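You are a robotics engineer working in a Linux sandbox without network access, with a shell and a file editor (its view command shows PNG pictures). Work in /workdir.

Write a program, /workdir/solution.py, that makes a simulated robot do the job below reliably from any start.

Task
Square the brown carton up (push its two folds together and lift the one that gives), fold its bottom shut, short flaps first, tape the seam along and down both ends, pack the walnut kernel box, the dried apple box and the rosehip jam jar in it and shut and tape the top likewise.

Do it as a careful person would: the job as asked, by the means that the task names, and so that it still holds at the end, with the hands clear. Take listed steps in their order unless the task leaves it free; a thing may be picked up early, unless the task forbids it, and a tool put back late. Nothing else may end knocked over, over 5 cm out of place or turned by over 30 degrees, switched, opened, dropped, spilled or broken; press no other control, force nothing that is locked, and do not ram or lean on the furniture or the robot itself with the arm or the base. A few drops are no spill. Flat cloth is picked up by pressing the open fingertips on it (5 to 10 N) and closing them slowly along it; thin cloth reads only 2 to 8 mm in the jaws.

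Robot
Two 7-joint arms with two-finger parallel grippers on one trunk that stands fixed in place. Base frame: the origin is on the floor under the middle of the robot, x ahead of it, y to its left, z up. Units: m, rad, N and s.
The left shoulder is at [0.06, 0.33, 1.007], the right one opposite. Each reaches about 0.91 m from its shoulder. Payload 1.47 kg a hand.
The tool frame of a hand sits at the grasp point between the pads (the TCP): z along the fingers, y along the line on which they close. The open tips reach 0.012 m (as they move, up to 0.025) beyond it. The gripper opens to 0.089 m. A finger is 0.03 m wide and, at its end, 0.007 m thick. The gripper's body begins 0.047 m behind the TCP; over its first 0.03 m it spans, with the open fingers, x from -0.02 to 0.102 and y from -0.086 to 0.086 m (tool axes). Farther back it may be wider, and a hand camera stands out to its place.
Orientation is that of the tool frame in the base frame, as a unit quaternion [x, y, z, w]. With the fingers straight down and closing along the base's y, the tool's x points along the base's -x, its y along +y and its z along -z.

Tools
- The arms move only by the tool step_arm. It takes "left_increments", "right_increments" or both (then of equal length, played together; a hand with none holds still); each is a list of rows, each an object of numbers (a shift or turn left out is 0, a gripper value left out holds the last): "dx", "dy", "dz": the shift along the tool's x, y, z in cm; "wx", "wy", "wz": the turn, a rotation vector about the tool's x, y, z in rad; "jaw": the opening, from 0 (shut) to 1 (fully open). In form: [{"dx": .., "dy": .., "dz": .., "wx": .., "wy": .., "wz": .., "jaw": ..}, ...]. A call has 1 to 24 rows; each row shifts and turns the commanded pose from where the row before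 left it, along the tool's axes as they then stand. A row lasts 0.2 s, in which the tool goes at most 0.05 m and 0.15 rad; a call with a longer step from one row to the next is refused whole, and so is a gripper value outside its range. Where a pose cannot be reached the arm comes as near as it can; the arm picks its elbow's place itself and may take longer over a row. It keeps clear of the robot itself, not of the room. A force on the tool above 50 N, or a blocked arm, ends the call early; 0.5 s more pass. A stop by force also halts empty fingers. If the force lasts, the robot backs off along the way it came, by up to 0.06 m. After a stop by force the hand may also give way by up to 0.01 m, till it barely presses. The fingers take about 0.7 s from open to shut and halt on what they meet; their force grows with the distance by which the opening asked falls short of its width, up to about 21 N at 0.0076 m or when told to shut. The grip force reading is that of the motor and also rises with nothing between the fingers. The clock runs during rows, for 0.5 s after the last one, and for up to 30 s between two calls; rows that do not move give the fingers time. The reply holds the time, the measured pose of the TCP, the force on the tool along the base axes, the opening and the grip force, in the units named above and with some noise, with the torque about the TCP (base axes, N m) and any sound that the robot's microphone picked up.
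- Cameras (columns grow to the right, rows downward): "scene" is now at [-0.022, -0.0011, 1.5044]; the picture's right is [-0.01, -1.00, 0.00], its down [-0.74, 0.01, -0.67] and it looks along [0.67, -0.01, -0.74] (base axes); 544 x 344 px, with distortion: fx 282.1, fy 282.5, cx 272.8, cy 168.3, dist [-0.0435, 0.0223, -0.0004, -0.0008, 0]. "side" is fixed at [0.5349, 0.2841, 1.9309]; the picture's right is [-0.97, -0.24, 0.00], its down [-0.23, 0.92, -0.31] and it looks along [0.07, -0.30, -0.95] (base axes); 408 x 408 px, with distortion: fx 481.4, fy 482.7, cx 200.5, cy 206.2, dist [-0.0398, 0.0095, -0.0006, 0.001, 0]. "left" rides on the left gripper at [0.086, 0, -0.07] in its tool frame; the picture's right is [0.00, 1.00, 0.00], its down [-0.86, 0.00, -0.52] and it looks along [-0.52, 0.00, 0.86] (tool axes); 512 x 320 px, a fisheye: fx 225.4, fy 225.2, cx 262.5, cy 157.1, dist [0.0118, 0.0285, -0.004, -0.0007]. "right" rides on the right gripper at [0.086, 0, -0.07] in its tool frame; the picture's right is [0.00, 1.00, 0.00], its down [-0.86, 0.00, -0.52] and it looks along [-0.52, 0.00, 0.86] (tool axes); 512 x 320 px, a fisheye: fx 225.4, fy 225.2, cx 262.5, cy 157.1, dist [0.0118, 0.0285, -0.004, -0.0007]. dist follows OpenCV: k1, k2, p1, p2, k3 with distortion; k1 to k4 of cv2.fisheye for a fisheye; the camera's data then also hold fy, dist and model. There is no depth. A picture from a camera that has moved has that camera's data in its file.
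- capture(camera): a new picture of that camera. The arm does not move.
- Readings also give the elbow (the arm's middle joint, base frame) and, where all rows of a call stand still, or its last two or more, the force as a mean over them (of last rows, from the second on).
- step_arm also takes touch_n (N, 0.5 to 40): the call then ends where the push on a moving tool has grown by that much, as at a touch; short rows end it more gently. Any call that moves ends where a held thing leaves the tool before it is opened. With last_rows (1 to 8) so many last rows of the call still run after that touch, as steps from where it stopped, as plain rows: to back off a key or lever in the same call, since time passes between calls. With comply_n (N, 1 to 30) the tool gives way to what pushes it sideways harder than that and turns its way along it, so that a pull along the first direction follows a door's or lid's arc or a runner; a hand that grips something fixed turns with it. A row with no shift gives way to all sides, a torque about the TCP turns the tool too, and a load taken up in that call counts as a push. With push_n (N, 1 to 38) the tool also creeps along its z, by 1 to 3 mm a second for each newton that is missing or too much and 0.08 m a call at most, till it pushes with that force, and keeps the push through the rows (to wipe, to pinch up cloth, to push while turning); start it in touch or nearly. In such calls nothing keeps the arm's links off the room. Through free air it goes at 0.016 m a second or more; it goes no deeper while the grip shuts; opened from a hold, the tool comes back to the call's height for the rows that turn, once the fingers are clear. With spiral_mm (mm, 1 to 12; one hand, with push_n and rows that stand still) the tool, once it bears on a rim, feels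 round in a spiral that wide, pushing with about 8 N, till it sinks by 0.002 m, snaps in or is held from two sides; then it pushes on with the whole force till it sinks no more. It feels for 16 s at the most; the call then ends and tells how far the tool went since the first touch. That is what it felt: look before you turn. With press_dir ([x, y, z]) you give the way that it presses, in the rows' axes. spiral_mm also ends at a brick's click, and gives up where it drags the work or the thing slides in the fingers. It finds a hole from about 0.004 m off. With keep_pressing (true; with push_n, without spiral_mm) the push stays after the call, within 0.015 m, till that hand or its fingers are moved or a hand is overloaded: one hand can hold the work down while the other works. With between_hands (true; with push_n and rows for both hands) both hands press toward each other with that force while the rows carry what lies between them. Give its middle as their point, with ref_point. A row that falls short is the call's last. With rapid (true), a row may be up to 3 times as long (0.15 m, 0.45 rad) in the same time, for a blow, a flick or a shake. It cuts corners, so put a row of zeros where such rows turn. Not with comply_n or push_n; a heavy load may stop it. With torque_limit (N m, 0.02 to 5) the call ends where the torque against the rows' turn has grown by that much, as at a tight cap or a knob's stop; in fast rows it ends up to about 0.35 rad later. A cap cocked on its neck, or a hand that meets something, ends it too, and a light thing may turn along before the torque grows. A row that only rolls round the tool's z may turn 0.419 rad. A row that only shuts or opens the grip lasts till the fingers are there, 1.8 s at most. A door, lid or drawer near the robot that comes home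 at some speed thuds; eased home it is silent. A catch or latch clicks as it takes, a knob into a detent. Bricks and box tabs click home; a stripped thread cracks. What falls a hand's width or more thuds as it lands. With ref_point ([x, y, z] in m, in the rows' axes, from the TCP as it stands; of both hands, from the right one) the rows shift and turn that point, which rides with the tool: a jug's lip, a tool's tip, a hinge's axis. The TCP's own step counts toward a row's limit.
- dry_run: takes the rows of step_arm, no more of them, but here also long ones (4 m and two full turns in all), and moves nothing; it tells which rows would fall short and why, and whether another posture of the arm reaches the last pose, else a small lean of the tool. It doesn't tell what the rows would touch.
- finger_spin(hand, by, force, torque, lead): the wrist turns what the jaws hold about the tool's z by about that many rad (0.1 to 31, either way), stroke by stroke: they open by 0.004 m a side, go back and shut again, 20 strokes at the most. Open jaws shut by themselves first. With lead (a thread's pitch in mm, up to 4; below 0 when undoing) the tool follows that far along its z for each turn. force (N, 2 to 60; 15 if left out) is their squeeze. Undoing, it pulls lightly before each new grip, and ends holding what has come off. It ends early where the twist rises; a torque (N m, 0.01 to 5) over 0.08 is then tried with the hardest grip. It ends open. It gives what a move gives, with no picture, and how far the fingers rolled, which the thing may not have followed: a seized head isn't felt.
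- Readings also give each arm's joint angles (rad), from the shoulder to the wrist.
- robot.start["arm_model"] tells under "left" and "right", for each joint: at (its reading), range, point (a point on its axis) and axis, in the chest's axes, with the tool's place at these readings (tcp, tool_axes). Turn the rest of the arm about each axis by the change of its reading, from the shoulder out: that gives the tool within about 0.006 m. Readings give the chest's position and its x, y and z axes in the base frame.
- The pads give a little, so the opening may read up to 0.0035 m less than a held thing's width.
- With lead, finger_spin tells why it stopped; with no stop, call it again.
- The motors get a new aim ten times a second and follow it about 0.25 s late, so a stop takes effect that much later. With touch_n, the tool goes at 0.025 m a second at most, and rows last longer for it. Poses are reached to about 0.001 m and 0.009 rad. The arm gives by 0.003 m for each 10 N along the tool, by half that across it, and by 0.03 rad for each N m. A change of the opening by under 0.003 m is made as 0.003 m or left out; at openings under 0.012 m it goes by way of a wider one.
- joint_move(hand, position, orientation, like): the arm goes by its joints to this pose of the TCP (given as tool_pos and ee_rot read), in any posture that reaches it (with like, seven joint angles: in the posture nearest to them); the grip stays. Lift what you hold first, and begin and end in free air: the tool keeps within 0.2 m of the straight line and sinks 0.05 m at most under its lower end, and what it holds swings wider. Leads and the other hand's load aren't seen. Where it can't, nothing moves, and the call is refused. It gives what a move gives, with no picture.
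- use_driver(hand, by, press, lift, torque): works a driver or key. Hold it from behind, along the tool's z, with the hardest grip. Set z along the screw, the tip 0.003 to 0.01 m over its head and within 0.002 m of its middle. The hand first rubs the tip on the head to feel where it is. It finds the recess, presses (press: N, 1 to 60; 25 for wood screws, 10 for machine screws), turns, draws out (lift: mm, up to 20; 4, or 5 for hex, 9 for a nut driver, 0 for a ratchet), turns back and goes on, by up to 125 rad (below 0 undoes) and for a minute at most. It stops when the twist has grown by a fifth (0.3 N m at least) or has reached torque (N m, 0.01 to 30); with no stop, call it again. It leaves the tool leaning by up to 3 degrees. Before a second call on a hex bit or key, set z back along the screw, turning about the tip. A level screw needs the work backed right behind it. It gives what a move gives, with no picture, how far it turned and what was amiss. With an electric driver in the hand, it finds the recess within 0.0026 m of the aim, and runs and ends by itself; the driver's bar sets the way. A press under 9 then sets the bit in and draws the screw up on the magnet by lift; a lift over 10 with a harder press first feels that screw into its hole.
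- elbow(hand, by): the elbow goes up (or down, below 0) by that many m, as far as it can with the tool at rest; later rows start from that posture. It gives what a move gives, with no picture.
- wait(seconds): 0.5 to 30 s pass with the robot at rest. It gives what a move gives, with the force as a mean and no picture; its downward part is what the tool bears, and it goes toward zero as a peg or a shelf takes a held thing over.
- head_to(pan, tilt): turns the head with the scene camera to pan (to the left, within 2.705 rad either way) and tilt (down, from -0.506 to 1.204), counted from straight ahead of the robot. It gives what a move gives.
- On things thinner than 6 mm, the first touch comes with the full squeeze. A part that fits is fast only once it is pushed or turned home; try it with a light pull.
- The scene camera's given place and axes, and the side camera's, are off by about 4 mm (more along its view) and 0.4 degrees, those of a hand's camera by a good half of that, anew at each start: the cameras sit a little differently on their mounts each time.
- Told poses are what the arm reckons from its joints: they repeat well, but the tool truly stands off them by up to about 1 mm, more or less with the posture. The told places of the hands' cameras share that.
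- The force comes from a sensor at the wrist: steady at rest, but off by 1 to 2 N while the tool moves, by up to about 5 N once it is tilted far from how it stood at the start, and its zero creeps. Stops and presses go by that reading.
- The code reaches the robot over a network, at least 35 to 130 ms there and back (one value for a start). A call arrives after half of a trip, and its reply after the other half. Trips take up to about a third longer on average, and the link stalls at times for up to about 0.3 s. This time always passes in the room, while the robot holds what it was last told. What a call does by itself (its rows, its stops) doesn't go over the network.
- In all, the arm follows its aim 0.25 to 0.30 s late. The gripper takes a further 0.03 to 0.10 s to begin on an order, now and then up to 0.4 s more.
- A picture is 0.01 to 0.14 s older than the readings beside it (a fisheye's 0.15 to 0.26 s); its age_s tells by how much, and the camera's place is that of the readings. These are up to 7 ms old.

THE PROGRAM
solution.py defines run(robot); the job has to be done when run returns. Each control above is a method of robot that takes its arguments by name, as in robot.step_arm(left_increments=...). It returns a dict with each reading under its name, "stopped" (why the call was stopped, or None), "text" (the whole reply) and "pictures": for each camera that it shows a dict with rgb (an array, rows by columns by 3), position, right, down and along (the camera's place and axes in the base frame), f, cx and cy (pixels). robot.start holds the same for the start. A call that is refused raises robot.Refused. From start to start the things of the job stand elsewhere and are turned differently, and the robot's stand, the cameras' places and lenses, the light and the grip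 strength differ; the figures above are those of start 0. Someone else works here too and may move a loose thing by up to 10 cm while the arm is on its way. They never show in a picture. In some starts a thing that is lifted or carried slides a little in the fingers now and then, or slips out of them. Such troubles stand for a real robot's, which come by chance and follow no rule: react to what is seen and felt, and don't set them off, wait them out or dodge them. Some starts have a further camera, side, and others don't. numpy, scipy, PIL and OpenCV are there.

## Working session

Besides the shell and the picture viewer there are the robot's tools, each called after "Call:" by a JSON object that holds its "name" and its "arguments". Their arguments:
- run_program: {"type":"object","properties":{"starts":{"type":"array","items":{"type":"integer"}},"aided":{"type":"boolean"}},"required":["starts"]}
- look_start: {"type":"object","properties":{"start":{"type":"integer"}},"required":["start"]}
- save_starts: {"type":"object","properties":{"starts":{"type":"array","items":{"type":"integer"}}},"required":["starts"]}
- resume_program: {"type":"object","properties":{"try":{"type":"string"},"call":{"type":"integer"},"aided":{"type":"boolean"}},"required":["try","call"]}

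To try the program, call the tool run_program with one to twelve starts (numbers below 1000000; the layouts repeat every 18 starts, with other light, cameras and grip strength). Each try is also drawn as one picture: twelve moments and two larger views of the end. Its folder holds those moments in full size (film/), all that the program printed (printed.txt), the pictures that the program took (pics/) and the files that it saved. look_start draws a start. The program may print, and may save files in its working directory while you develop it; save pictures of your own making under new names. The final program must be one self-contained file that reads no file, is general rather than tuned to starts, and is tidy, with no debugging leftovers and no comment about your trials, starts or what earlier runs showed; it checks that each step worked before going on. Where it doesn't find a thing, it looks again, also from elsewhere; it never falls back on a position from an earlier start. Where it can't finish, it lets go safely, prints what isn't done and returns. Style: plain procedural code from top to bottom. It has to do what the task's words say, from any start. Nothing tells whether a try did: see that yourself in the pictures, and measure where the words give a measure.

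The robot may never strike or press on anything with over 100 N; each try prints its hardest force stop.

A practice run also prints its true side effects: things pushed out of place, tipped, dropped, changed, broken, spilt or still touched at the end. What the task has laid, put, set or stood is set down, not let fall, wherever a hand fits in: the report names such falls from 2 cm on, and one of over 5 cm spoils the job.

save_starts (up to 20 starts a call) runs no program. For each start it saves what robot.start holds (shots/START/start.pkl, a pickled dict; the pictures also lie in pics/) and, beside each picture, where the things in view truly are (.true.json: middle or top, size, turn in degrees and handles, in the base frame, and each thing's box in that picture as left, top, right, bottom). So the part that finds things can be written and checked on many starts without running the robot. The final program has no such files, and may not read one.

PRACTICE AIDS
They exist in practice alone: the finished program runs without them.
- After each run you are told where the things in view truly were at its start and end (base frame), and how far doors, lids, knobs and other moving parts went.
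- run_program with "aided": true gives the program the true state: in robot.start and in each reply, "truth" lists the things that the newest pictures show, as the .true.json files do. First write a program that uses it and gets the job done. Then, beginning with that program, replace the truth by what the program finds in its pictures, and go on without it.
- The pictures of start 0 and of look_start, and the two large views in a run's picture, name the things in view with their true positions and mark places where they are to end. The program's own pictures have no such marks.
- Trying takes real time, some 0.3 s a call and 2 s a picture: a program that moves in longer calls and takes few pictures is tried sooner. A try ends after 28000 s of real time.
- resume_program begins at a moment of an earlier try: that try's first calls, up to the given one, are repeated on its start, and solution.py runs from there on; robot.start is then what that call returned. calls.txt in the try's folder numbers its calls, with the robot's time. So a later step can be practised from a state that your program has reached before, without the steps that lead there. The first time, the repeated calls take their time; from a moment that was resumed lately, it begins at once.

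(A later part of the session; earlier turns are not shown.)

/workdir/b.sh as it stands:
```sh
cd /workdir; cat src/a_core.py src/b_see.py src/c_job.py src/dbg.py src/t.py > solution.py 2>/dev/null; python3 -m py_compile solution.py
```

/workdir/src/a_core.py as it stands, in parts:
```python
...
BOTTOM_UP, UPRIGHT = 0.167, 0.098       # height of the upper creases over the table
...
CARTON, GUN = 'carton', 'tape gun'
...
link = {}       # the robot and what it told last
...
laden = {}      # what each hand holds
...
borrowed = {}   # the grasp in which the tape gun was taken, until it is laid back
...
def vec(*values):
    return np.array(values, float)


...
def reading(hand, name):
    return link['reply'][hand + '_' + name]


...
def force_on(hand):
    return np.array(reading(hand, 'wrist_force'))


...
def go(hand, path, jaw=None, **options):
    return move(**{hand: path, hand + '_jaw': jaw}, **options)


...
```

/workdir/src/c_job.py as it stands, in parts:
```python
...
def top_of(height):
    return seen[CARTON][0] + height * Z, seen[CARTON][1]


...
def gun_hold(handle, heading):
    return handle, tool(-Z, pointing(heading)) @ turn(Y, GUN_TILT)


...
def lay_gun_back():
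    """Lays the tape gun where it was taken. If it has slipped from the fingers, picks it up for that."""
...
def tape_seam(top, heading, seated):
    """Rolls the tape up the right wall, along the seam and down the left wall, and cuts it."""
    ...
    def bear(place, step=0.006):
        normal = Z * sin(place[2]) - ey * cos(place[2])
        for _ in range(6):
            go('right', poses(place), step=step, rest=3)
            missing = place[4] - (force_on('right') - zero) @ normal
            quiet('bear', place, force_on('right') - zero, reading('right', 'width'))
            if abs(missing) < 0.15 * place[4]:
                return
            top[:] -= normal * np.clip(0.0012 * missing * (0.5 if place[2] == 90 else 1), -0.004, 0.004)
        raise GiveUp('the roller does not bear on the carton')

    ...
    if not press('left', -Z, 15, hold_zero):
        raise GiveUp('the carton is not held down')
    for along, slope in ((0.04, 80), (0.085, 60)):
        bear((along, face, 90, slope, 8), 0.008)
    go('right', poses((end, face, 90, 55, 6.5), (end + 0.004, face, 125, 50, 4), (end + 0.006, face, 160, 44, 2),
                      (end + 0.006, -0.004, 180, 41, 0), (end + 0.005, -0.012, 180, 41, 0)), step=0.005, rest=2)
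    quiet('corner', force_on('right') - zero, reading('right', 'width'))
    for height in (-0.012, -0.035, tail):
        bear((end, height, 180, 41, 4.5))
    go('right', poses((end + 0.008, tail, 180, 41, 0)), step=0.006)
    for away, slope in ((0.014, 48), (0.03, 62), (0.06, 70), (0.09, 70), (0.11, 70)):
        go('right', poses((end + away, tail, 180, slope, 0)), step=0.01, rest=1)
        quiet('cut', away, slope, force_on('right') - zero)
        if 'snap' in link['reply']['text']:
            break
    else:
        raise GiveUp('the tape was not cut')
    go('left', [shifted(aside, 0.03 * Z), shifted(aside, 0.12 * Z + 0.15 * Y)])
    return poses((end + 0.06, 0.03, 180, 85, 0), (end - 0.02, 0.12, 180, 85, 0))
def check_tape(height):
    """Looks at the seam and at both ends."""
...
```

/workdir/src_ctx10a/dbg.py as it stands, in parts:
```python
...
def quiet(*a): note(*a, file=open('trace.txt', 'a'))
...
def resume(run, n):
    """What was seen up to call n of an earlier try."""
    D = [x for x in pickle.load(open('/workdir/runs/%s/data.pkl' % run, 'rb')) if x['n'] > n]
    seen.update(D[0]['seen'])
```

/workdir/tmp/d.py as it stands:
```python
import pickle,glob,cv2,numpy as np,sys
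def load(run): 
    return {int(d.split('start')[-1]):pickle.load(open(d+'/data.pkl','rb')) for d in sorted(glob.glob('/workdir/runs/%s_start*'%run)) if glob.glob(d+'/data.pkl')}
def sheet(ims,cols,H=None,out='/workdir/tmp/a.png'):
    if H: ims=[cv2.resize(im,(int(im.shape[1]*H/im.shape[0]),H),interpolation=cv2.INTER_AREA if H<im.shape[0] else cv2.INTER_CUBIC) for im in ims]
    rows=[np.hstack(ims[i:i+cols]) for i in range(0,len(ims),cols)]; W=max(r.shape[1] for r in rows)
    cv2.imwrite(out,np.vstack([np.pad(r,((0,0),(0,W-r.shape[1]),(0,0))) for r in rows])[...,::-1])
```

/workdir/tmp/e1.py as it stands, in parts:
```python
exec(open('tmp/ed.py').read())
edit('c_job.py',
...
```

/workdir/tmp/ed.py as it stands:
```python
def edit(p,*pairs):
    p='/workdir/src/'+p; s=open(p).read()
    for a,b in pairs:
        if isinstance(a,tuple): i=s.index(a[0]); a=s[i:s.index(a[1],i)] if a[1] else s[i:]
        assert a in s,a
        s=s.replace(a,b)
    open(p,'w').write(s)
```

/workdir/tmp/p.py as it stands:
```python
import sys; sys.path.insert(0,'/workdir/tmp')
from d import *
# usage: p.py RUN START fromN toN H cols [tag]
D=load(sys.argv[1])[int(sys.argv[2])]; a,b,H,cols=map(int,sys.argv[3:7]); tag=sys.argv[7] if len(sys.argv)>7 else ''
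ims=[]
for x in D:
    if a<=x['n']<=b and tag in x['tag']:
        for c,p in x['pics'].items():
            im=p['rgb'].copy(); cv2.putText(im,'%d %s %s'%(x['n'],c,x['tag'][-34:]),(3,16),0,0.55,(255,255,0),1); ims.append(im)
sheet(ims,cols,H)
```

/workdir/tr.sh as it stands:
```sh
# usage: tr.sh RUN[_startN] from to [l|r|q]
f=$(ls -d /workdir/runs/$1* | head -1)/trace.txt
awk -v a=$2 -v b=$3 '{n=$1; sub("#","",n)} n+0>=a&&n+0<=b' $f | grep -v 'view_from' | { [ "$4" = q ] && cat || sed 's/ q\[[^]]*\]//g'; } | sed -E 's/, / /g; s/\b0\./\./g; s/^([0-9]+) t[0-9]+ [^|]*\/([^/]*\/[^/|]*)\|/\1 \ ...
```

```bash
cd /workdir && sh tr.sh 075_start48 312 324 l | cut -c1-140; sh tr.sh 075_start55 128 200 r | cut -c1-150; sh tr.sh 075_start51 432 460 q | cut -d'|' -f1,3 | cut -c1-170; python3 tmp/p.py 075 55 128 240 240 4
```

```text
#312 see pack_goods/pack/pick_up/find rosehip jam jar (.801 .018 0) q1.12 moved 3 err -1 -0 .0 
313 pick_up:1455/drag:1433 | [.755 .083 1.048] F[.5 .3 -.2] w0.0732 
314 pick_up:1455/drag:1433 | [.773 .031 1.042] F[.3 .3 -.2] w0.0732 
315 pick_up:1455/drag:1434 | [.81 .015 .892] F[.6 -.2 -.9] w0.0887 
316 look:1601/look:529 | [.81 .015 .892] F[.5 .4 -.2] w0.0887 
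#317 see pack_goods/pack/pick_up/drag/confirm rosehip jam jar (.801 .017 0) q1.11 moved 1 err -1 -1 .0 
318 pick_up:1455/drag:1436 | [.81 .015 .892] F[.6 .3 -.2] w0.0000 
319 pick_up:1455/drag:1437 | [.81 .015 .854] F[.7 .3 .0] w0.0000 
320 pick_up:1455/drag:1438 | [.811 .015 .841] F[.3 .6 .6] w0.0000 
321 pick_up:1455/drag:1441 | [.732 .031 .838] F[.7 .4 -.1] w0.0000 
#321 dragged [.700 .400 -.100]
322 drag:1444/withdraw:436 | [.709 .041 .882] F[.7 .5 -.1] w0.0000 
323 drag:1444/withdraw:437 | [.709 .04 1.04] F[.7 .4 .0] w0.0000 
128 run_tape:1258/seat_gun:1148 | [.675 -.536 .983] F[.5 -1.0 -5.6] w0.0219
129 run_tape:1258/seat_gun:1148 | [.699 -.514 .999] F[.4 -1.0 -5.6] w0.0219
130 run_tape:1258/seat_gun:1148 | [.722 -.507 1.0] F[.5 -1.0 -5.7] w0.0219
131 look:1601/look:529 | [.722 -.506 1.0] F[.7 -.8 -5.8] w0.0219
#132 in hand [.0013 .0037 33.3] 1.7
133 run_tape:1258/seat_gun:1154 | [.744 -.484 .944] F[-.1 -.8 -5.2] w0.0219
134 run_tape:1258/seat_gun:1155 | [.744 -.484 .923] F[.1 -.7 -4.0] w0.0219
135 run_tape:1258/seat_gun:1155 | [.744 -.484 .923] F[-.1 -.7 -4.7] w0.0219
136 run_tape:1258/seat_gun:1158 | [.744 -.484 .923] F[.4 -1.5 .3] w0.0219
#136 seat [.400 -1.5 .300]
137 run_tape:1258/seat_gun:1160 | [.721 -.506 1.001] F[.5 -.9 -6.1] w0.0219
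138 look:1601/look:529 | [.722 -.506 1.001] F[.5 -.9 -5.6] w0.0219
#139 in hand [-.0055 .0040 10.1] 1.4
140 look:1601/look:529 | [.722 -.506 1.001] F[.5 -.9 -5.7] w0.0219
#141 see tape/run_tape carton (.612 -.202 53) q0.31 moved 1 err 1 -3 1.1 bb=90 fb=90 lb=90 lw=88 rb=90
142 run_tape:1260/tape_seam:1199 | [.828 -.368 1.037] F[.3 -.1 -4.4] w0.0219
143 look:1601/look:529 | [.828 -.368 1.037] F[.0 -.1 -4.8] w0.0219
#144 in hand [-.0055 .0040 10.2] 1.4
145 run_tape:1260/tape_seam:1202 | [.801 -.347 .996] F[.5 .2 -4.6] w0.0219
146 run_tape:1260/tape_seam:1203 | [.801 -.347 .996] F[.6 .1 -4.5] w0.0219
147 tape_seam:1205/bear:1190 | [.78 -.333 1.0] F[3.5 -2.0 -4.2] w0.0219
#147 bear [-.102 -.0620 0 114 4.5] [2.9 -2.1 .300] .0219
148 tape_seam:1205/bear:1190 | [.78 -.332 1.0] F[3.6 -2.4 -4.5] w0.0219
#148 bear [-.102 -.0620 0 114 4.5] [3.0 -2.5 .0000] .0219
149 tape_seam:1205/bear:1190 | [.779 -.332 1.022] F[3.2 -2.1 -5.2] w0.0219
#149 bear [-.102 -.0400 0 114 4.5] [2.6 -2.2 -.700] .0219
150 tape_seam:1205/bear:1190 | [.779 -.332 1.022] F[3.9 -2.5 -5.1] w0.0219
#150 bear [-.102 -.0400 0 114 4.5] [3.3 -2.6 -.600] .0219
151 tape_seam:1205/bear:1190 | [.779 -.332 1.047] F[3.4 -2.5 -4.9] w0.0219
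#151 bear [-.102 -.0150 0 114 4.5] [2.8 -2.6 -.400] .0219
152 tape_seam:1205/bear:1190 | [.778 -.332 1.047] F[3.8 -2.9 -4.3] w0.0219
#152 bear [-.102 -.0150 0 114 4.5] [3.2 -3.0 .200] .0219
153 run_tape:1260/tape_seam:1206 | [.739 -.301 1.091] F[1.0 -.2 -4.2] w0.0219
154 run_tape:1260/tape_seam:1206 | [.687 -.262 1.112] F[.5 -.4 -5.2] w0.0219
155 run_tape:1260/tape_seam:1206 | [.684 -.26 1.11] F[.6 -.6 -5.1] w0.0219
#155 corner [.0000 -.700 -.600] .0219
156 tape_seam:1210/bear:1190 | [.683 -.259 1.107] F[.7 -.8 8.2] w0.0219
#156 bear [-.0920 .0020 90 80 9] [.1000 -.900 12.7] .0219
157 tape_seam:1210/bear:1190 | [.683 -.259 1.107] F[1.0 -.8 5.7] w0.0219
#157 bear [-.0920 .0020 90 80 9] [.400 -.900 10.2] .0219
158 tape_seam:1210/bear:1190 | [.659 -.241 1.106] F[1.1 -1.3 5.7] w0.0219
#158 bear [-.0450 .0020 90 85 9] [.500 -1.4 10.2] .0219
159 tape_seam:1210/bear:1190 | [.641 -.228 1.104] F[1.6 -1.5 6.2] w0.0219
#159 bear [-.0050 .0020 90 90 9] [1.000 -1.6 10.7] .0219
160 tape_seam:1210/bear:1190 | [.641 -.228 1.104] F[1.5 -.9 4.5] w0.0219
#160 bear [-.0050 .0020 90 90 9] [.900 -1.000 9.0] .0219
161 run_tape:1260/tape_seam:1212 | [.641 -.228 1.104] F[1.0 -.7 5.1] w0.0219
162 run_tape:1260/tape_seam:1214 | [.641 -.228 1.104] F[1.3 -.6 5.5] w0.0219
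163 run_tape:1260/tape_seam:1215 | [.641 -.228 1.104] F[1.2 -.5 5.2] w0.0219
164 run_tape:1260/tape_seam:1216 | [.641 -.228 1.104] F[1.3 -.7 5.1] w0.0219
165 run_tape:1260/tape_seam:1216 | [.641 -.228 1.104] F[1.4 -.8 4.8] w0.0219
166 tape_seam:1219/bear:1190 | [.578 -.181 1.107] F[1.4 -.9 2.8] w0.0219
#166 bear [.0400 .0020 90 80 8] [.800 -1.000 7.3] .0219
167 tape_seam:1219/bear:1190 | [.488 -.113 1.095] F[1.6 -.9 1.9] w0.0219
#167 bear [.0850 .0020 90 60 8] [1.000 -1.000 6.4] .0219
168 tape_seam:1219/bear:1190 | [.487 -.112 1.095] F[1.0 -.7 3.1] w0.0219
#168 bear [.0850 .0020 90 60 8] [.400 -.800 7.6] .0219
169 run_tape:1260/tape_seam:1220 | [.421 -.062 1.042] F[1.1 -.6 -5.4] w0.0219
170 run_tape:1260/tape_seam:1220 | [.421 -.062 1.042] F[1.0 -.6 -5.4] w0.0219
#170 corner [.400 -.700 -.900] .0219
171 tape_seam:1224/bear:1190 | [.429 -.069 1.045] F[-1.7 1.3 -5.4] w0.0219
#171 bear [.102 -.0120 180 41 4.5] [-2.3 1.200 -.900] .0219
172 tape_seam:1224/bear:1190 | [.43 -.07 1.045] F[-2.2 1.6 -5.4] w0.0224
#172 bear [.102 -.0120 180 41 4.5] [-2.8 1.5 -.900] .0224
173 tape_seam:1224/bear:1190 | [.431 -.07 1.045] F[-2.4 1.5 -5.3] w0.0227
#173 bear [.102 -.0120 180 41 4.5] [-3.0 1.4 -.800] .0227
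174 tape_seam:1224/bear:1190 | [.432 -.071 1.044] F[-2.5 1.8 -5.1] w0.0227
#174 bear [.102 -.0120 180 41 4.5] [-3.1 1.7 -.600] .0227
175 tape_seam:1224/bear:1190 | [.434 -.072 1.044] F[-2.0 1.5 -5.7] w0.0232
#175 bear [.102 -.0120 180 41 4.5] [-2.6 1.4 -1.200] .0232
176 tape_seam:1224/bear:1190 | [.435 -.073 1.044] F[-2.6 1.8 -4.8] w0.0235
#176 bear [.102 -.0120 180 41 4.5] [-3.2 1.7 -.300] .0235
177 attempt:450/withdraw:432 | [.438 -.075 1.2] F[1.2 -.5 -5.4] w0.0219
178 run_tape:1256/lay_gun_back:1125 | [.542 -.148 1.195] F[1.0 -1.3 -5.8] w0.0219
179 run_tape:1256/lay_gun_back:1125 | [.623 -.271 1.148] F[.8 -1.1 -6.3] w0.0219
180 run_tape:1256/lay_gun_back:1125 | [.647 -.434 1.081] F[.9 -1.5 -6.2] w0.0219
181 run_tape:1256/lay_gun_back:1125 | [.594 -.606 1.032] F[-.1 -.7 -5.2] w0.0219
182 run_tape:1256/lay_gun_back:1126 | [.644 -.606 .781] F[1.1 -.7 -1.9] w0.0219
183 run_tape:1256/lay_gun_back:1127 | [.644 -.605 .781] F[.4 -.7 -2.7] w0.0219
184 run_tape:1256/lay_gun_back:1127 | [.644 -.605 .781] F[.0 -.5 -3.8] w0.0219
185 run_tape:1256/lay_gun_back:1128 | [.644 -.606 .781] F[.4 -.6 -.9] w0.0448
186 run_tape:1256/lay_gun_back:1129 | [.644 -.606 .931] F[.1 -.6 -1.2] w0.0448
188 look:1601/look:529 | [.618 -.586 1.005] F[.4 -1.0 -1.2] w0.0448
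#189 see tape/run_tape/take_gun/find tape gun (.646 -.609 6) q1.61 moved 3  
190 run_tape:1257/take_gun:1106 | [.626 -.609 .912] F[.3 -.9 -1.0] w0.0448
191 run_tape:1257/take_gun:1107 | [.646 -.609 .831] F[.1 -.7 -.8] w0.0448
192 look:1601/look:529 | [.646 -.609 .832] F[.1 -.9 -.8] w0.0448
#193 see tape/run_tape/take_gun/confirm tape gun (.643 -.609 6) q1.47 moved 3 err -1 -1 -.2 
194 run_tape:1257/take_gun:1109 | [.644 -.609 .772] F[.6 -1.0 -.9] w0.0448
195 take_gun:1110/take:325 | [.643 -.608 .772] F[.6 .0 -.9] w0.0219
196 look:1601/look:529 | [.643 -.609 .772] F[.8 -.2 -.8] w0.0219
#197 in hand [.0003 .0030 12.5] 1.6
198 run_tape:1257/take_gun:1113 | [.623 -.608 .912] F[.3 -.6 -5.2] w0.0219
199 run_tape:1258/seat_gun:1148 | [.657 -.557 .963] F[.3 -.9 -5.4] w0.0219
200 run_tape:1258/seat_gun:1148 | [.691 -.52 .994] F[.2 -1.0 -5.3] w0.0219
432 tape_seam:1205/bear:1190 | [.772 -.336 .982] F[3.3 -2.4 -3.8] w0.0223 q[-1.0 1.1 1.2 1.5 .6 .6 1.7]
#432 bear [-.102 -.0150 0 114 4.5] [3.3 -2.3 .0000] .0223
433 run_tape:1260/tape_seam:1206 | [.733 -.303 1.027] F[.2 -.4 -3.8] w0.0221 q[-1.2 1.0 1.4 1.8 .6 .4 1.5]
434 run_tape:1260/tape_seam:1206 | [.682 -.263 1.047] F[.4 .2 -4.1] w0.0221 q[-1.4 1.0 1.6 2.1 .7 .2 1.2]
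435 run_tape:1260/tape_seam:1206 | [.678 -.26 1.046] F[.5 .0 -3.7] w0.0221 q[-1.4 1.0 1.6 2.1 .7 .2 1.2]
#435 corner [.500 .100 .1000] .0221
436 tape_seam:1210/bear:1190 | [.678 -.26 1.042] F[.5 -1.2 6.9] w0.0221 q[-1.4 1.1 1.6 2.1 .7 .1 1.2]
#436 bear [-.0920 .0020 90 80 9] [.500 -1.100 10.7] .0221
437 tape_seam:1210/bear:1190 | [.678 -.26 1.042] F[.5 -1.4 5.1] w0.0221 q[-1.4 1.1 1.6 2.1 .7 .1 1.2]
#437 bear [-.0920 .0020 90 80 9] [.500 -1.300 8.9] .0221
438 tape_seam:1210/bear:1190 | [.655 -.242 1.041] F[1.3 -1.0 5.5] w0.0221 q[-1.4 1.1 1.7 2.2 .7 .1 1.2]
#438 bear [-.0450 .0020 90 85 9] [1.3 -.900 9.3] .0221
439 tape_seam:1210/bear:1190 | [.638 -.228 1.039] F[1.2 -.6 6.4] w0.0221 q[-1.4 1.1 1.7 2.3 .7 .1 1.3]
#439 bear [-.0050 .0020 90 90 9] [1.200 -.500 10.2] .0221
440 run_tape:1260/tape_seam:1212 | [.638 -.227 1.039] F[.5 -.6 6.7] w0.0221 q[-1.4 1.1 1.7 2.3 .7 .1 1.3]
441 run_tape:1260/tape_seam:1214 | [.637 -.227 1.039] F[.9 -.7 6.7] w0.0221 q[-1.4 1.1 1.7 2.3 .7 .1 1.3]
442 run_tape:1260/tape_seam:1215 | [.637 -.227 1.039] F[.9 -.6 6.1] w0.0221 q[-1.4 1.1 1.7 2.3 .7 .1 1.3]
443 run_tape:1260/tape_seam:1216 | [.637 -.227 1.039] F[.7 -.6 6.3] w0.0221 q[-1.4 1.1 1.7 2.3 .7 .1 1.3]
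444 run_tape:1260/tape_seam:1216 | [.637 -.227 1.039] F[.7 -.6 6.3] w0.0221 q[-1.4 1.1 1.7 2.3 .7 .1 1.3]
445 tape_seam:1219/bear:1190 | [.575 -.178 1.041] F[1.0 -.7 4.7] w0.0221 q[-1.4 1.2 1.8 2.5 .7 -.3 1.2]
#445 bear [.0400 .0020 90 80 8] [1.000 -.600 8.5] .0221
446 tape_seam:1219/bear:1190 | [.485 -.108 1.028] F[.7 -.8 3.4] w0.0221 q[-1.2 1.3 1.8 2.8 .4 -.8 1.1]
#446 bear [.0850 .0020 90 60 8] [.700 -.700 7.2] .0221
447 run_tape:1260/tape_seam:1220 | [.418 -.054 .978] F[.1 -.6 -4.2] w0.0221 q[-.7 1.1 1.5 2.9 .1 -1.4 1.2]
448 run_tape:1260/tape_seam:1220 | [.418 -.055 .974] F[.3 -.3 -4.1] w0.0221 q[-.7 1.1 1.5 2.9 .1 -1.4 1.2]
#448 corner [.300 -.200 -.300] .0221
449 tape_seam:1224/bear:1190 | [.426 -.06 .978] F[-3.2 2.5 -4.1] w0.0228 q[-.8 1.1 1.5 2.9 .0 -1.3 1.2]
#449 bear [.102 -.0120 180 41 4.5] [-3.2 2.6 -.300] .0228
450 tape_seam:1224/bear:1190 | [.426 -.06 .955] F[-4.1 2.3 -3.1] w0.0228 q[-.8 1.2 1.4 2.9 -.0 -1.3 1.2]
#450 bear [.102 -.0350 180 41 4.5] [-4.1 2.4 .700] .0228
451 tape_seam:1224/bear:1190 | [.426 -.061 .928] F[-3.1 2.5 -3.3] w0.0228 q[-.7 1.2 1.2 2.9 -.2 -1.4 1.1]
#451 bear [.102 -.0620 180 41 4.5] [-3.1 2.6 .500] .0228
452 run_tape:1260/tape_seam:1225 | [.417 -.053 .925] F[.5 -.1 -4.0] w0.0223 q[-.6 1.2 1.2 2.9 -.2 -1.5 1.1]
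453 run_tape:1260/tape_seam:1227 | [.426 -.061 .938] F[.0 -.3 -4.2] w0.0223 q[-.7 1.2 1.3 2.9 -.1 -1.3 1.2]
#453 cut .0140 48 [.0000 -.200 -.400]
454 run_tape:1260/tape_seam:1227 | [.446 -.077 .958] F[-.3 .1 -4.2] w0.0223 q[-1.0 1.2 1.5 2.9 .0 -1.1 1.4]
#454 cut .0300 62 [-.300 .200 -.400]
455 run_tape:1260/tape_seam:1227 | [.443 -.074 .963] F[.4 -.2 -3.9] w0.0221 q[-1.0 1.3 1.5 2.9 .1 -1.0 1.4]
#455 cut .0600 70 [.400 -.100 -.100]
456 run_tape:1260/tape_seam:1227 | [.42 -.056 .962] F[-.1 -.9 -4.2] w0.0221 q[-.9 1.5 1.6 2.9 .2 -1.2 1.3]
#456 cut .0900 70 [-.100 -.800 -.400]
457 run_tape:1260/tape_seam:1233 | [.42 -.056 .963] F[.4 -.1 -4.0] w0.0221 q[-.9 1.5 1.6 2.9 .2 -1.2 1.3]
458 t844 whole_job:1565/tape:1266 | [.421 -.056 .963] F[.0 -.1 -4.3] w0.0221 q[-.9 1.5 1.6 2.9 .2 -1.2 1.3]
459 tape:1269/withdraw:432 | [.421 -.056 .963] F[-.1 -.1 -4.5] w0.0221 q[-.9 1.5 1.6 2.9 .2 -1.2 1.3]
```

View /workdir/tmp/a.png

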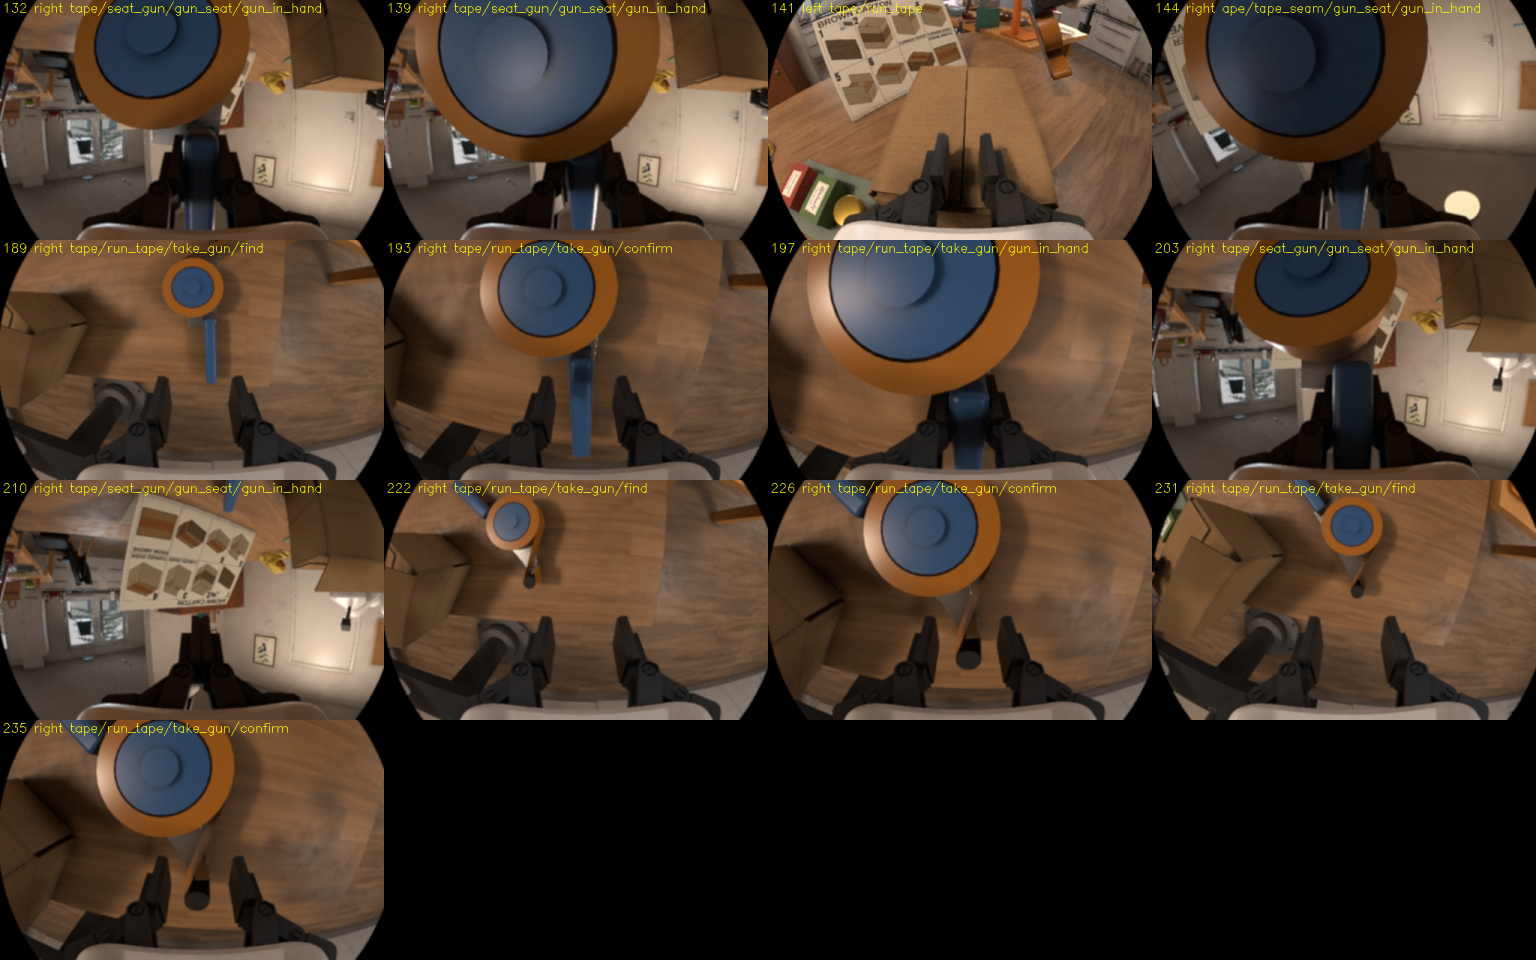

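```bash
cd /workdir && cat > tmp/g.py <<'EOF'
import glob,re,sys
for r in sorted(sum([glob.glob('runs/%s*'%a) for a in sys.argv[1:]],[])):
    L=open(r+'/trace.txt').read().split('\n'); last=None; out=[]
    for i,l in enumerate(L):
        if l and l[0]!='#': last=l
        if ' bear [-0.102 -0.0620' in l and (not out or 'cut' in out[-1][-1] or len(out[-1])>1): out.append([re.findall(r'q(\[.*?\])',last)[1].replace(', ',' ')])
        if ' bear [0.102' in l:
            f=[float(x) for x in re.findall(r'\] \[(.*?)\]',l)[0].split()]; out[-1].append('%.1f/%s'%((f[0]**2+f[1]**2)**.5,l.split()[-1][-2:]))
        if ' cut ' in l: 
            if 'cut' in out[-1][-1]: out[-1].pop()
            out[-1].append('cut %s %s'%(l.split()[2][1:4],re.findall(r'q(\[.*?\])',last)[1].replace(', ',' ')))
    for o in out: print(r[5:],*o)
EOF
python3 tmp/g.py 070 072 075; sh tr.sh 075_start55 203 212 r | cut -c1-150; grep -n 'rip' runs/075_start55/calls.txt | head -3; head -c 600 runs/075_start55/calls.txt; ls runs/075_start55 runs/075_start55/film
```

```text
070_start45 [-1.0 1.1 1.2 1.4 0.4 0.7 1.9] 3.9/24 3.7/24 4.0/24 3.8/24 cut .09 [-1.7 0.4 2.2 3.0 -0.3 -0.8 2.6]
070_start45 [-1.0 1.2 1.2 1.5 0.5 0.6 1.7] 3.9/24 3.5/24 4.5/24 4.0/24 cut .09 [-0.7 0.4 1.1 3.0 -0.4 -1.2 2.4]
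070_start48 [-0.9 0.9 0.9 1.5 0.9 0.8 1.6] 0.2/20 0.5/20 0.5/20 1.9/20 3.9/20 3.9/20
070_start49 [-0.9 0.9 1.0 1.5 0.9 0.8 1.6]
070_start50 [-1.0 1.1 1.2 1.4 0.5 0.7 1.8] 6.0/24 4.2/24 3.8/24 4.4/24 3.5/24 5.0/24 cut .09 [-1.6 0.3 2.0 2.9 -0.4 -0.9 2.7]
070_start50 [-0.8 1.0 0.9 1.4 0.9 0.8 1.6] 6.7/32 4.1/28 3.8/28 4.4/32 4.4/32 cut .09 [-1.9 0.4 2.5 2.8 2.8 0.6 -0.4]
072_start47 [-1.0 1.1 1.2 1.4 0.6 0.7 1.8] 4.5/23 3.2/23 5.4/23 4.2/23 4.8/23 cut .09 [-1.7 0.2 2.0 2.9 -0.6 -1.0 2.8]
072_start47 [-1.0 1.2 1.2 1.5 0.6 0.6 1.6] 5.5/23 4.2/23 5.0/23 5.2/23 cut .09 [-0.7 0.7 1.2 2.9 -0.2 -1.2 2.2]
072_start48 [-1.0 1.1 1.2 1.5 0.6 0.7 1.8] 5.2/32 4.5/32 4.9/32 3.3/32 5.1/32 cut .11 [-1.8 0.3 2.2 3.0 -0.5 -1.0 2.7]
072_start49 [-1.0 1.1 1.2 1.5 0.6 0.7 1.8] 5.7/23 4.2/23 4.1/23 3.7/23 4.4/23 cut .09 [-1.7 0.3 2.1 2.9 -0.4 -1.0 2.7]
072_start49 [-0.9 1.0 0.9 1.5 0.9 0.8 1.5] 6.5/23 4.0/23 4.1/23 4.1/23 cut .09 [-2.0 0.5 2.5 2.8 2.7 0.6 -0.4]
072_start51 [-0.9 1.0 0.9 1.4 1.0 0.8 1.5] 4.9/35 4.7/35 4.3/35 cut .09 [-2.0 0.6 2.5 2.7 2.6 0.4 -0.2]
072_start51 [-1.0 1.2 1.2 1.5 0.6 0.6 1.6] 4.6/28 4.6/33 4.3/33 cut .09 [-0.9 1.4 1.6 2.9 0.2 -1.2 1.4]
072_start51 [-0.9 1.0 0.9 1.4 0.9 0.8 1.5]
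072_start52 [-0.8 0.9 0.9 1.4 0.9 0.9 1.7] 5.5/29 4.1/29 4.5/29 4.2/29 cut .09 [-2.0 0.6 2.5 2.7 2.7 0.3 -0.3]
072_start52 [-1.0 1.2 1.2 1.5 0.6 0.6 1.6] 5.0/23 4.9/23 4.9/23 cut .09 [-0.9 1.4 1.6 2.9 0.2 -1.2 1.3]
072_start53 [-1.0 1.1 1.2 1.4 0.5 0.7 1.8] 5.1/24 4.7/24 4.1/24 cut .09 [-1.7 0.3 2.1 2.9 -0.4 -0.9 2.7]
072_start53 [-1.0 1.2 1.2 1.5 0.6 0.6 1.6] 5.2/24 4.3/24 5.0/24 4.7/24 cut .09 [-0.8 0.7 1.3 2.9 -0.2 -1.2 2.1]
075_start48 [-1.0 1.1 1.2 1.5 0.6 0.7 1.7] 6.2/27 4.4/32 3.4/27 4.8/27 5.1/27 cut .09 [-1.7 0.2 2.0 2.9 -0.6 -1.1 2.8]
075_start51 [-1.0 1.1 1.2 1.5 0.6 0.7 1.7] 5.2/28 4.5/28 3.6/28 4.5/28 3.7/28 4.5/28 cut .09 [-1.7 0.1 2.0 2.9 -0.6 -1.1 2.9]
075_start51 [-1.0 1.2 1.2 1.5 0.6 0.6 1.6] 4.1/28 4.8/28 4.0/28 cut .09 [-0.9 1.5 1.6 2.9 0.2 -1.2 1.3]
075_start54 [-1.0 1.1 1.2 1.5 0.6 0.7 1.8] 5.1/24 4.8/24 4.4/24 cut .09 [-1.4 0.5 1.9 2.9 -0.1 -0.9 2.3]
075_start54 [-1.0 1.2 1.2 1.6 0.7 0.6 1.5] 4.9/24 4.5/24 4.3/24 cut .09 [-0.9 1.7 1.5 2.9 0.1 -1.2 1.0]
075_start55 [-1.0 1.1 1.2 1.5 0.6 0.7 1.7] 2.6/19 3.2/24 3.3/27 3.5/27 3.0/32 3.6/35
075_start56 [-1.0 1.1 1.2 1.4 0.6 0.7 1.8] 5.9/27 4.6/27 4.4/27 3.6/27 4.8/27 cut .09 [-1.7 0.2 2.0 2.9 -0.6 -1.1 2.8]
075_start56 [-0.8 1.0 0.9 1.4 0.9 0.8 1.5] 5.9/32 5.2/32 5.9/32 4.1/32 4.4/32 cut .09 [-2.0 0.4 2.5 2.8 2.7 0.6 -0.3]
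075_start57 [-1.0 1.1 1.2 1.5 0.6 0.7 1.7] 4.1/24 2.8/24 4.6/24 4.3/24 cut .09 [-1.3 0.4 1.7 2.9 -0.4 -1.0 2.5]
075_start57 [-0.9 1.0 0.9 1.4 1.0 0.8 1.5] 5.3/24 4.3/24 4.4/24 4.7/24 cut .09 [-2.0 0.4 2.5 2.8 2.7 0.7 -0.3]
#203 in hand [.0110 .0027 39.9] 1.5
204 run_tape:1258/seat_gun:1154 | [.741 -.487 .955] F[-.1 -.7 -4.9] w0.0219
205 run_tape:1258/seat_gun:1155 | [.741 -.487 .954] F[-.1 -.8 -1.0] w0.0232
206 run_tape:1258/seat_gun:1155 | [.741 -.487 .953] F[.1 -.6 -.8] w0.0000
207 run_tape:1258/seat_gun:1158 | [.74 -.487 .951] F[.5 -.9 -1.6] w0.0000
#207 seat [.500 -.900 -1.6]
208 run_tape:1258/seat_gun:1160 | [.722 -.507 .999] F[.4 -1.0 -1.6] w0.0000
209 look:1601/look:529 | [.722 -.507 .999] F[.5 -1.0 -1.5] w0.0000
#210 in hand [.0125 .0008 57.3] .198
211 attempt:450/withdraw:432 | [.722 -.507 1.198] F[.5 -.9 -1.4] w0.0000
212 run_tape:1256/lay_gun_back:1125 | [.694 -.524 1.142] F[.4 -1.2 -1.3] w0.0000
1 1.0 s step_arm
2 2.5 s joint_move
3 3.9 s joint_move
4 5.5 s joint_move
5 7.0 s joint_move
6 8.1 s step_arm
7 9.4 s joint_move
8 10.8 s joint_move
9 12.2 s joint_move
10 13.6 s joint_move
11 15.0 s joint_move
12 16.4 s joint_move
13 17.5 s head_to
14 17.6 s capture
15 23.6 s joint_move
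16 25.6 s joint_move
17 27.5 s step_arm
18 27.5 s capture
19 31.4 s joint_move
20 32.7 s joint_move
21 34.1 s joint_move
22 35.6 s joint_move
23 37.0 s joint_move
24 38.8 s step_arm
25 39.9 s step_arm
26 39.9 s capture
27 40.8 s capture
28 45.7 s step_arm
29 48.0 s step_arm
30 49.6 s step_arm
31 52.1 s step_arruns/075_start55:
calls.txt
data.pkl
film
film.png
pics
printed.txt
solution.py
trace.txt

runs/075_start55/film:
00_0s.png
01_18s.png
02_37s.png
03_65s.png
04_92s.png
05_120s.png
06_145s.png
07_184s.png
08_231s.png
09_289s.png
10_342s.png
11_407s.png
```

```bash
cd /workdir && python3 - <<'EOF'
from PIL import Image
import glob
fs=sorted(glob.glob('runs/075_start55/film/*'))[8:12]
ims=[Image.open(f) for f in fs]; print(ims[0].size)
w,h=ims[0].size
o=Image.new('RGB',(2*w,2*h))
for i,m in enumerate(ims): o.paste(m,((i%2)*w,(i//2)*h))
o.thumbnail((1400,1000)); o.save('tmp/a.png')
EOF
grep -n '^1[4-8][0-9] ' runs/075_start55/calls.txt | awk '{printf "%s:%s ", $1,$2}' | sed -E 's/[0-9]+:([0-9]+):/\1:/g'
```

```text
(640, 400)
140:243.5 141:243.5 142:246.3 143:247.3 144:247.4 145:250.4 146:251.8 147:254.0 148:255.4 149:257.4 150:258.8 151:261.0 152:262.6 153:268.0 154:273.4 155:274.9 156:276.5 157:277.9 158:279.9 159:281.7 160:283.1 161:285.7 162:287.1 163:289.3 164:290.9 165:292.4 166:295.6 167:299.8 168:301.2 169:307.6 170:308.6 171:310.5 172:312.0 173:313.4 174:314.8 175:316.2 176:317.6 177:319.1 178:320.7 179:322.1 180:323.6 181:325.2 182:328.6 183:329.8 184:331.0 185:333.2 186:334.6 187:336.3 188:337.3 189:337.4 
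```

View /workdir/tmp/a.png

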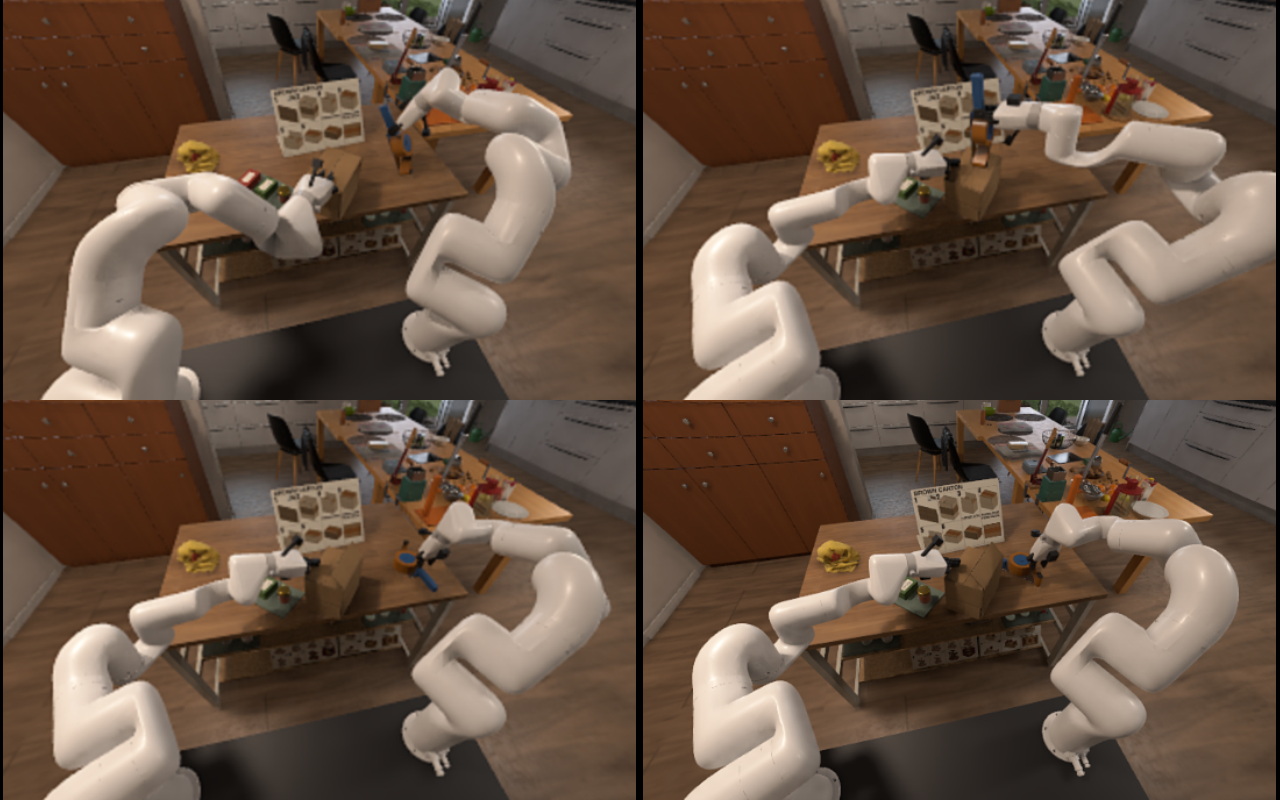

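```bash
cd /workdir && grep 'in hand' runs/075_start55/trace.txt | head -2; cat > tmp/e.py <<'EOF'
exec(open('tmp/ed.py').read())
edit('c_job.py',
("bear((end, height, 180, 41, 4.5))", "bear((end, height, 180, 41, link.get('wall', 4.5)))"),
("((0.014, 48), (0.03, 62), (0.06, 70), (0.09, 70), (0.11, 70))", "link.get('cut', ((0.014, 48), (0.03, 62), (0.06, 70), (0.09, 70), (0.11, 70)))"),
("quiet('bear', place, force_on('right') - zero, reading('right', 'width'))", "quiet('bear', place, force_on('right') - zero, reading('right', 'width'), re.findall('heard: (\\w+)', link['reply']['text']))"),
)
EOF
python3 tmp/e.py; cat > src/t.py <<'EOF'
@guarded
def run(robot):
    resume('075_start55', 141); laden['right'] = GUN
    link.update(wall=2.0, cut=((0.014, 48), (0.03, 62), (0.045, 72), (0.06, 82), (0.07, 90), (0.085, 90), (0.1, 90), (0.115, 90)))
    go('right', tape_seam(*top_of(BOTTOM_UP), vec(12.4, 0)))
    place = vec(0.643, -0.609, 0.772), 6
    borrowed[GUN] = gun_hold(*place), place
    lay_gun_back()
    check_tape(BOTTOM_UP)
EOF
sh b.sh
```

```text
#125 in hand [-0.0005 0.0027 12.7] 1.5
#132 in hand [0.0013 0.0037 33.3] 1.7solution.py:1192: SyntaxWarning: invalid escape sequence '\w'
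  quiet('bear', place, force_on('right') - zero, reading('right', 'width'), re.findall('heard: (\w+)', link['reply']['text']))
```

Call:
{"name": "resume_program", "arguments": {"try": "075_start55", "call": 141, "aided": true}}

```text
start 55: the program ran to its end; ended at 322 s after 40 calls; force stops 0; side effects: parcel back bottom is still touched; parcel gun is still touched; picture: runs/076_start55/film.png
truly, at the start (base frame, m): brown carton middle [0.655, -0.252, 0.742], turned -67.0 degrees; walnut kernel box middle [0.689, 0.058, 0.769], turned 137.0 degrees; brown carton inside top [0.616, -0.268, 0.813], turned -67.0 degrees; dried apple box middle [0.754, 0.128, 0.767], turned 142.0 degrees; rosehip jam jar middle [0.626, -0.009, 0.781], turned 147.0 degrees; brown carton front bottom flap middle [0.578, -0.284, 0.742], turned to 0.0 degrees (shut 90.0, open 0.0); brown carton left bottom flap middle [0.569, -0.255, 0.748], turned to 0.0 degrees (shut 90.0, open 0.0); brown carton back bottom flap middle [0.632, -0.413, 0.751], turned to 0.0 degrees (shut 90.0, open 0.0); brown carton left wall middle [0.643, -0.224, 0.748], turned to 2.0 degrees (shut 90.0, open 0.0); produce board middle [0.691, 0.061, 0.744], turned 137.0 degrees; brown carton back wall middle [0.709, -0.381, 0.751], turned to 178.0 degrees (shut 90.0, open 0.0); blue tape gun middle [0.688, -0.581, 0.769], turned 7.0 degrees; brown carton left top flap middle [0.717, -0.193, 0.748], turned to 0.0 degrees (shut 90.0, open 0.0); brown carton front top flap middle [0.732, -0.219, 0.742], turned to 0.0 degrees (shut 90.0, open 0.0); brown carton back top flap middle [0.786, -0.348, 0.751], turned to 0.0 degrees (shut 90.0, open 0.0)
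truly, at the end (base frame, m): brown carton middle [0.573, -0.264, 0.859], turned -38.0 degrees; walnut kernel box middle [0.689, 0.058, 0.769], turned 137.0 degrees; brown carton inside top [0.616, -0.207, 0.901], turned -38.0 degrees; dried apple box middle [0.754, 0.128, 0.767], turned 142.0 degrees; rosehip jam jar middle [0.626, -0.009, 0.781], turned 147.0 degrees; brown carton back bottom flap middle [0.633, -0.174, 0.907], turned to 90.0 degrees (shut 90.0, open 0.0); blue tape gun middle [0.471, -0.092, 0.986], turned -127.0 degrees; brown carton left bottom flap middle [0.562, -0.163, 0.903], turned to 89.7 degrees (shut 90.0, open 0.0); brown carton back wall middle [0.655, -0.146, 0.859], turned to 87.4 degrees (shut 90.0, open 0.0); brown carton left wall middle [0.533, -0.143, 0.859], turned to 92.6 degrees (shut 90.0, open 0.0); brown carton front bottom flap middle [0.59, -0.241, 0.928], turned to 53.2 degrees (shut 90.0, open 0.0); brown carton right bottom flap middle [0.665, -0.246, 0.903], turned to 89.7 degrees (shut 90.0, open 0.0); brown carton back top flap middle [0.654, -0.147, 0.775], turned to 1.6 degrees (shut 90.0, open 0.0); brown carton left top flap middle [0.533, -0.143, 0.779], turned to 0.0 degrees (shut 90.0, open 0.0); brown carton front top flap middle [0.573, -0.263, 0.775], turned to 0.9 degrees (shut 90.0, open 0.0); brown carton right top flap middle [0.694, -0.267, 0.779], turned to -0.0 degrees (shut 90.0, open 0.0)
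truly, parts that move: brown carton front bottom flap turns from 90 (shut) to 0 (open) degrees: 0 at the start, -1.4 to 90.4 on the way, 53.2 at the end; brown carton left bottom flap turns from 90 (shut) to 0 (open) degrees: 0 at the start, 0 to 119.7 on the way, 89.7 at the end; brown carton back bottom flap turns from 90 (shut) to 0 (open) degrees: 0 at the start, -1.7 to 90.4 on the way, 90 at the end; brown carton left wall turns from 90 (shut) to 0 (open) degrees: 2 at the start, 2 to 135 on the way, 92.6 at the end; brown carton back wall turns from 90 (shut) to 0 (open) degrees: 178 at the start, 45 to 178 on the way, 87.4 at the end; brown carton left top flap turns from 90 (shut) to 0 (open) degrees: 0 at the start, 0 to 0 on the way, 0 at the end; brown carton front top flap turns from 90 (shut) to 0 (open) degrees: 0 at the start, -0.5 to 1.7 on the way, 0.9 at the end; brown carton back top flap turns from 90 (shut) to 0 (open) degrees: 0 at the start, 0 to 2.5 on the way, 1.6 at the end
solution.py:1192: SyntaxWarning: invalid escape sequence '\w'
  quiet('bear', place, force_on('right') - zero, reading('right', 'width'), re.findall('heard: (\w+)', link['reply']['text']))
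#40 GIVEUP the tape was not cut
```

```bash
cd /workdir && grep '^#' runs/076*/trace.txt | cut -c1-120 | head -14; python3 tmp/p.py 075 55 110 146 260 4
```

```text
#3 in hand [-0.0057 0.0037 10.1] 1.4
#6 bear [-0.102 -0.0620 0 114 4.5] [2.8 -2.2 -0.100] 0.0219 []
#7 bear [-0.102 -0.0620 0 114 4.5] [3.1 -2.7 0.0000] 0.0219 []
#8 bear [-0.102 -0.0400 0 114 4.5] [2.7 -2.5 -0.300] 0.0219 []
#9 bear [-0.102 -0.0400 0 114 4.5] [3.2 -2.6 -0.500] 0.0219 []
#10 bear [-0.102 -0.0150 0 114 4.5] [2.9 -2.8 -0.400] 0.0219 []
#13 corner [0.200 -0.300 -0.300] 0.0219
#14 bear [-0.0920 0.0020 90 80 9] [-0.1000 -0.500 13.8] 0.0219 []
#15 bear [-0.0920 0.0020 90 80 9] [0.300 -0.500 9.8] 0.0219 []
#16 bear [-0.0450 0.0020 90 85 9] [1.000 -1.3 11.1] 0.0219 []
#17 bear [-0.0450 0.0020 90 85 9] [0.700 -1.200 8.6] 0.0219 []
#18 bear [-0.0050 0.0020 90 90 9] [1.000 -1.200 10.2] 0.0219 []
#23 bear [0.0400 0.0020 90 80 8] [0.900 -0.500 7.8] 0.0219 []
#24 bear [0.0850 0.0020 90 60 8] [0.900 -0.700 5.9] 0.0219 []
```

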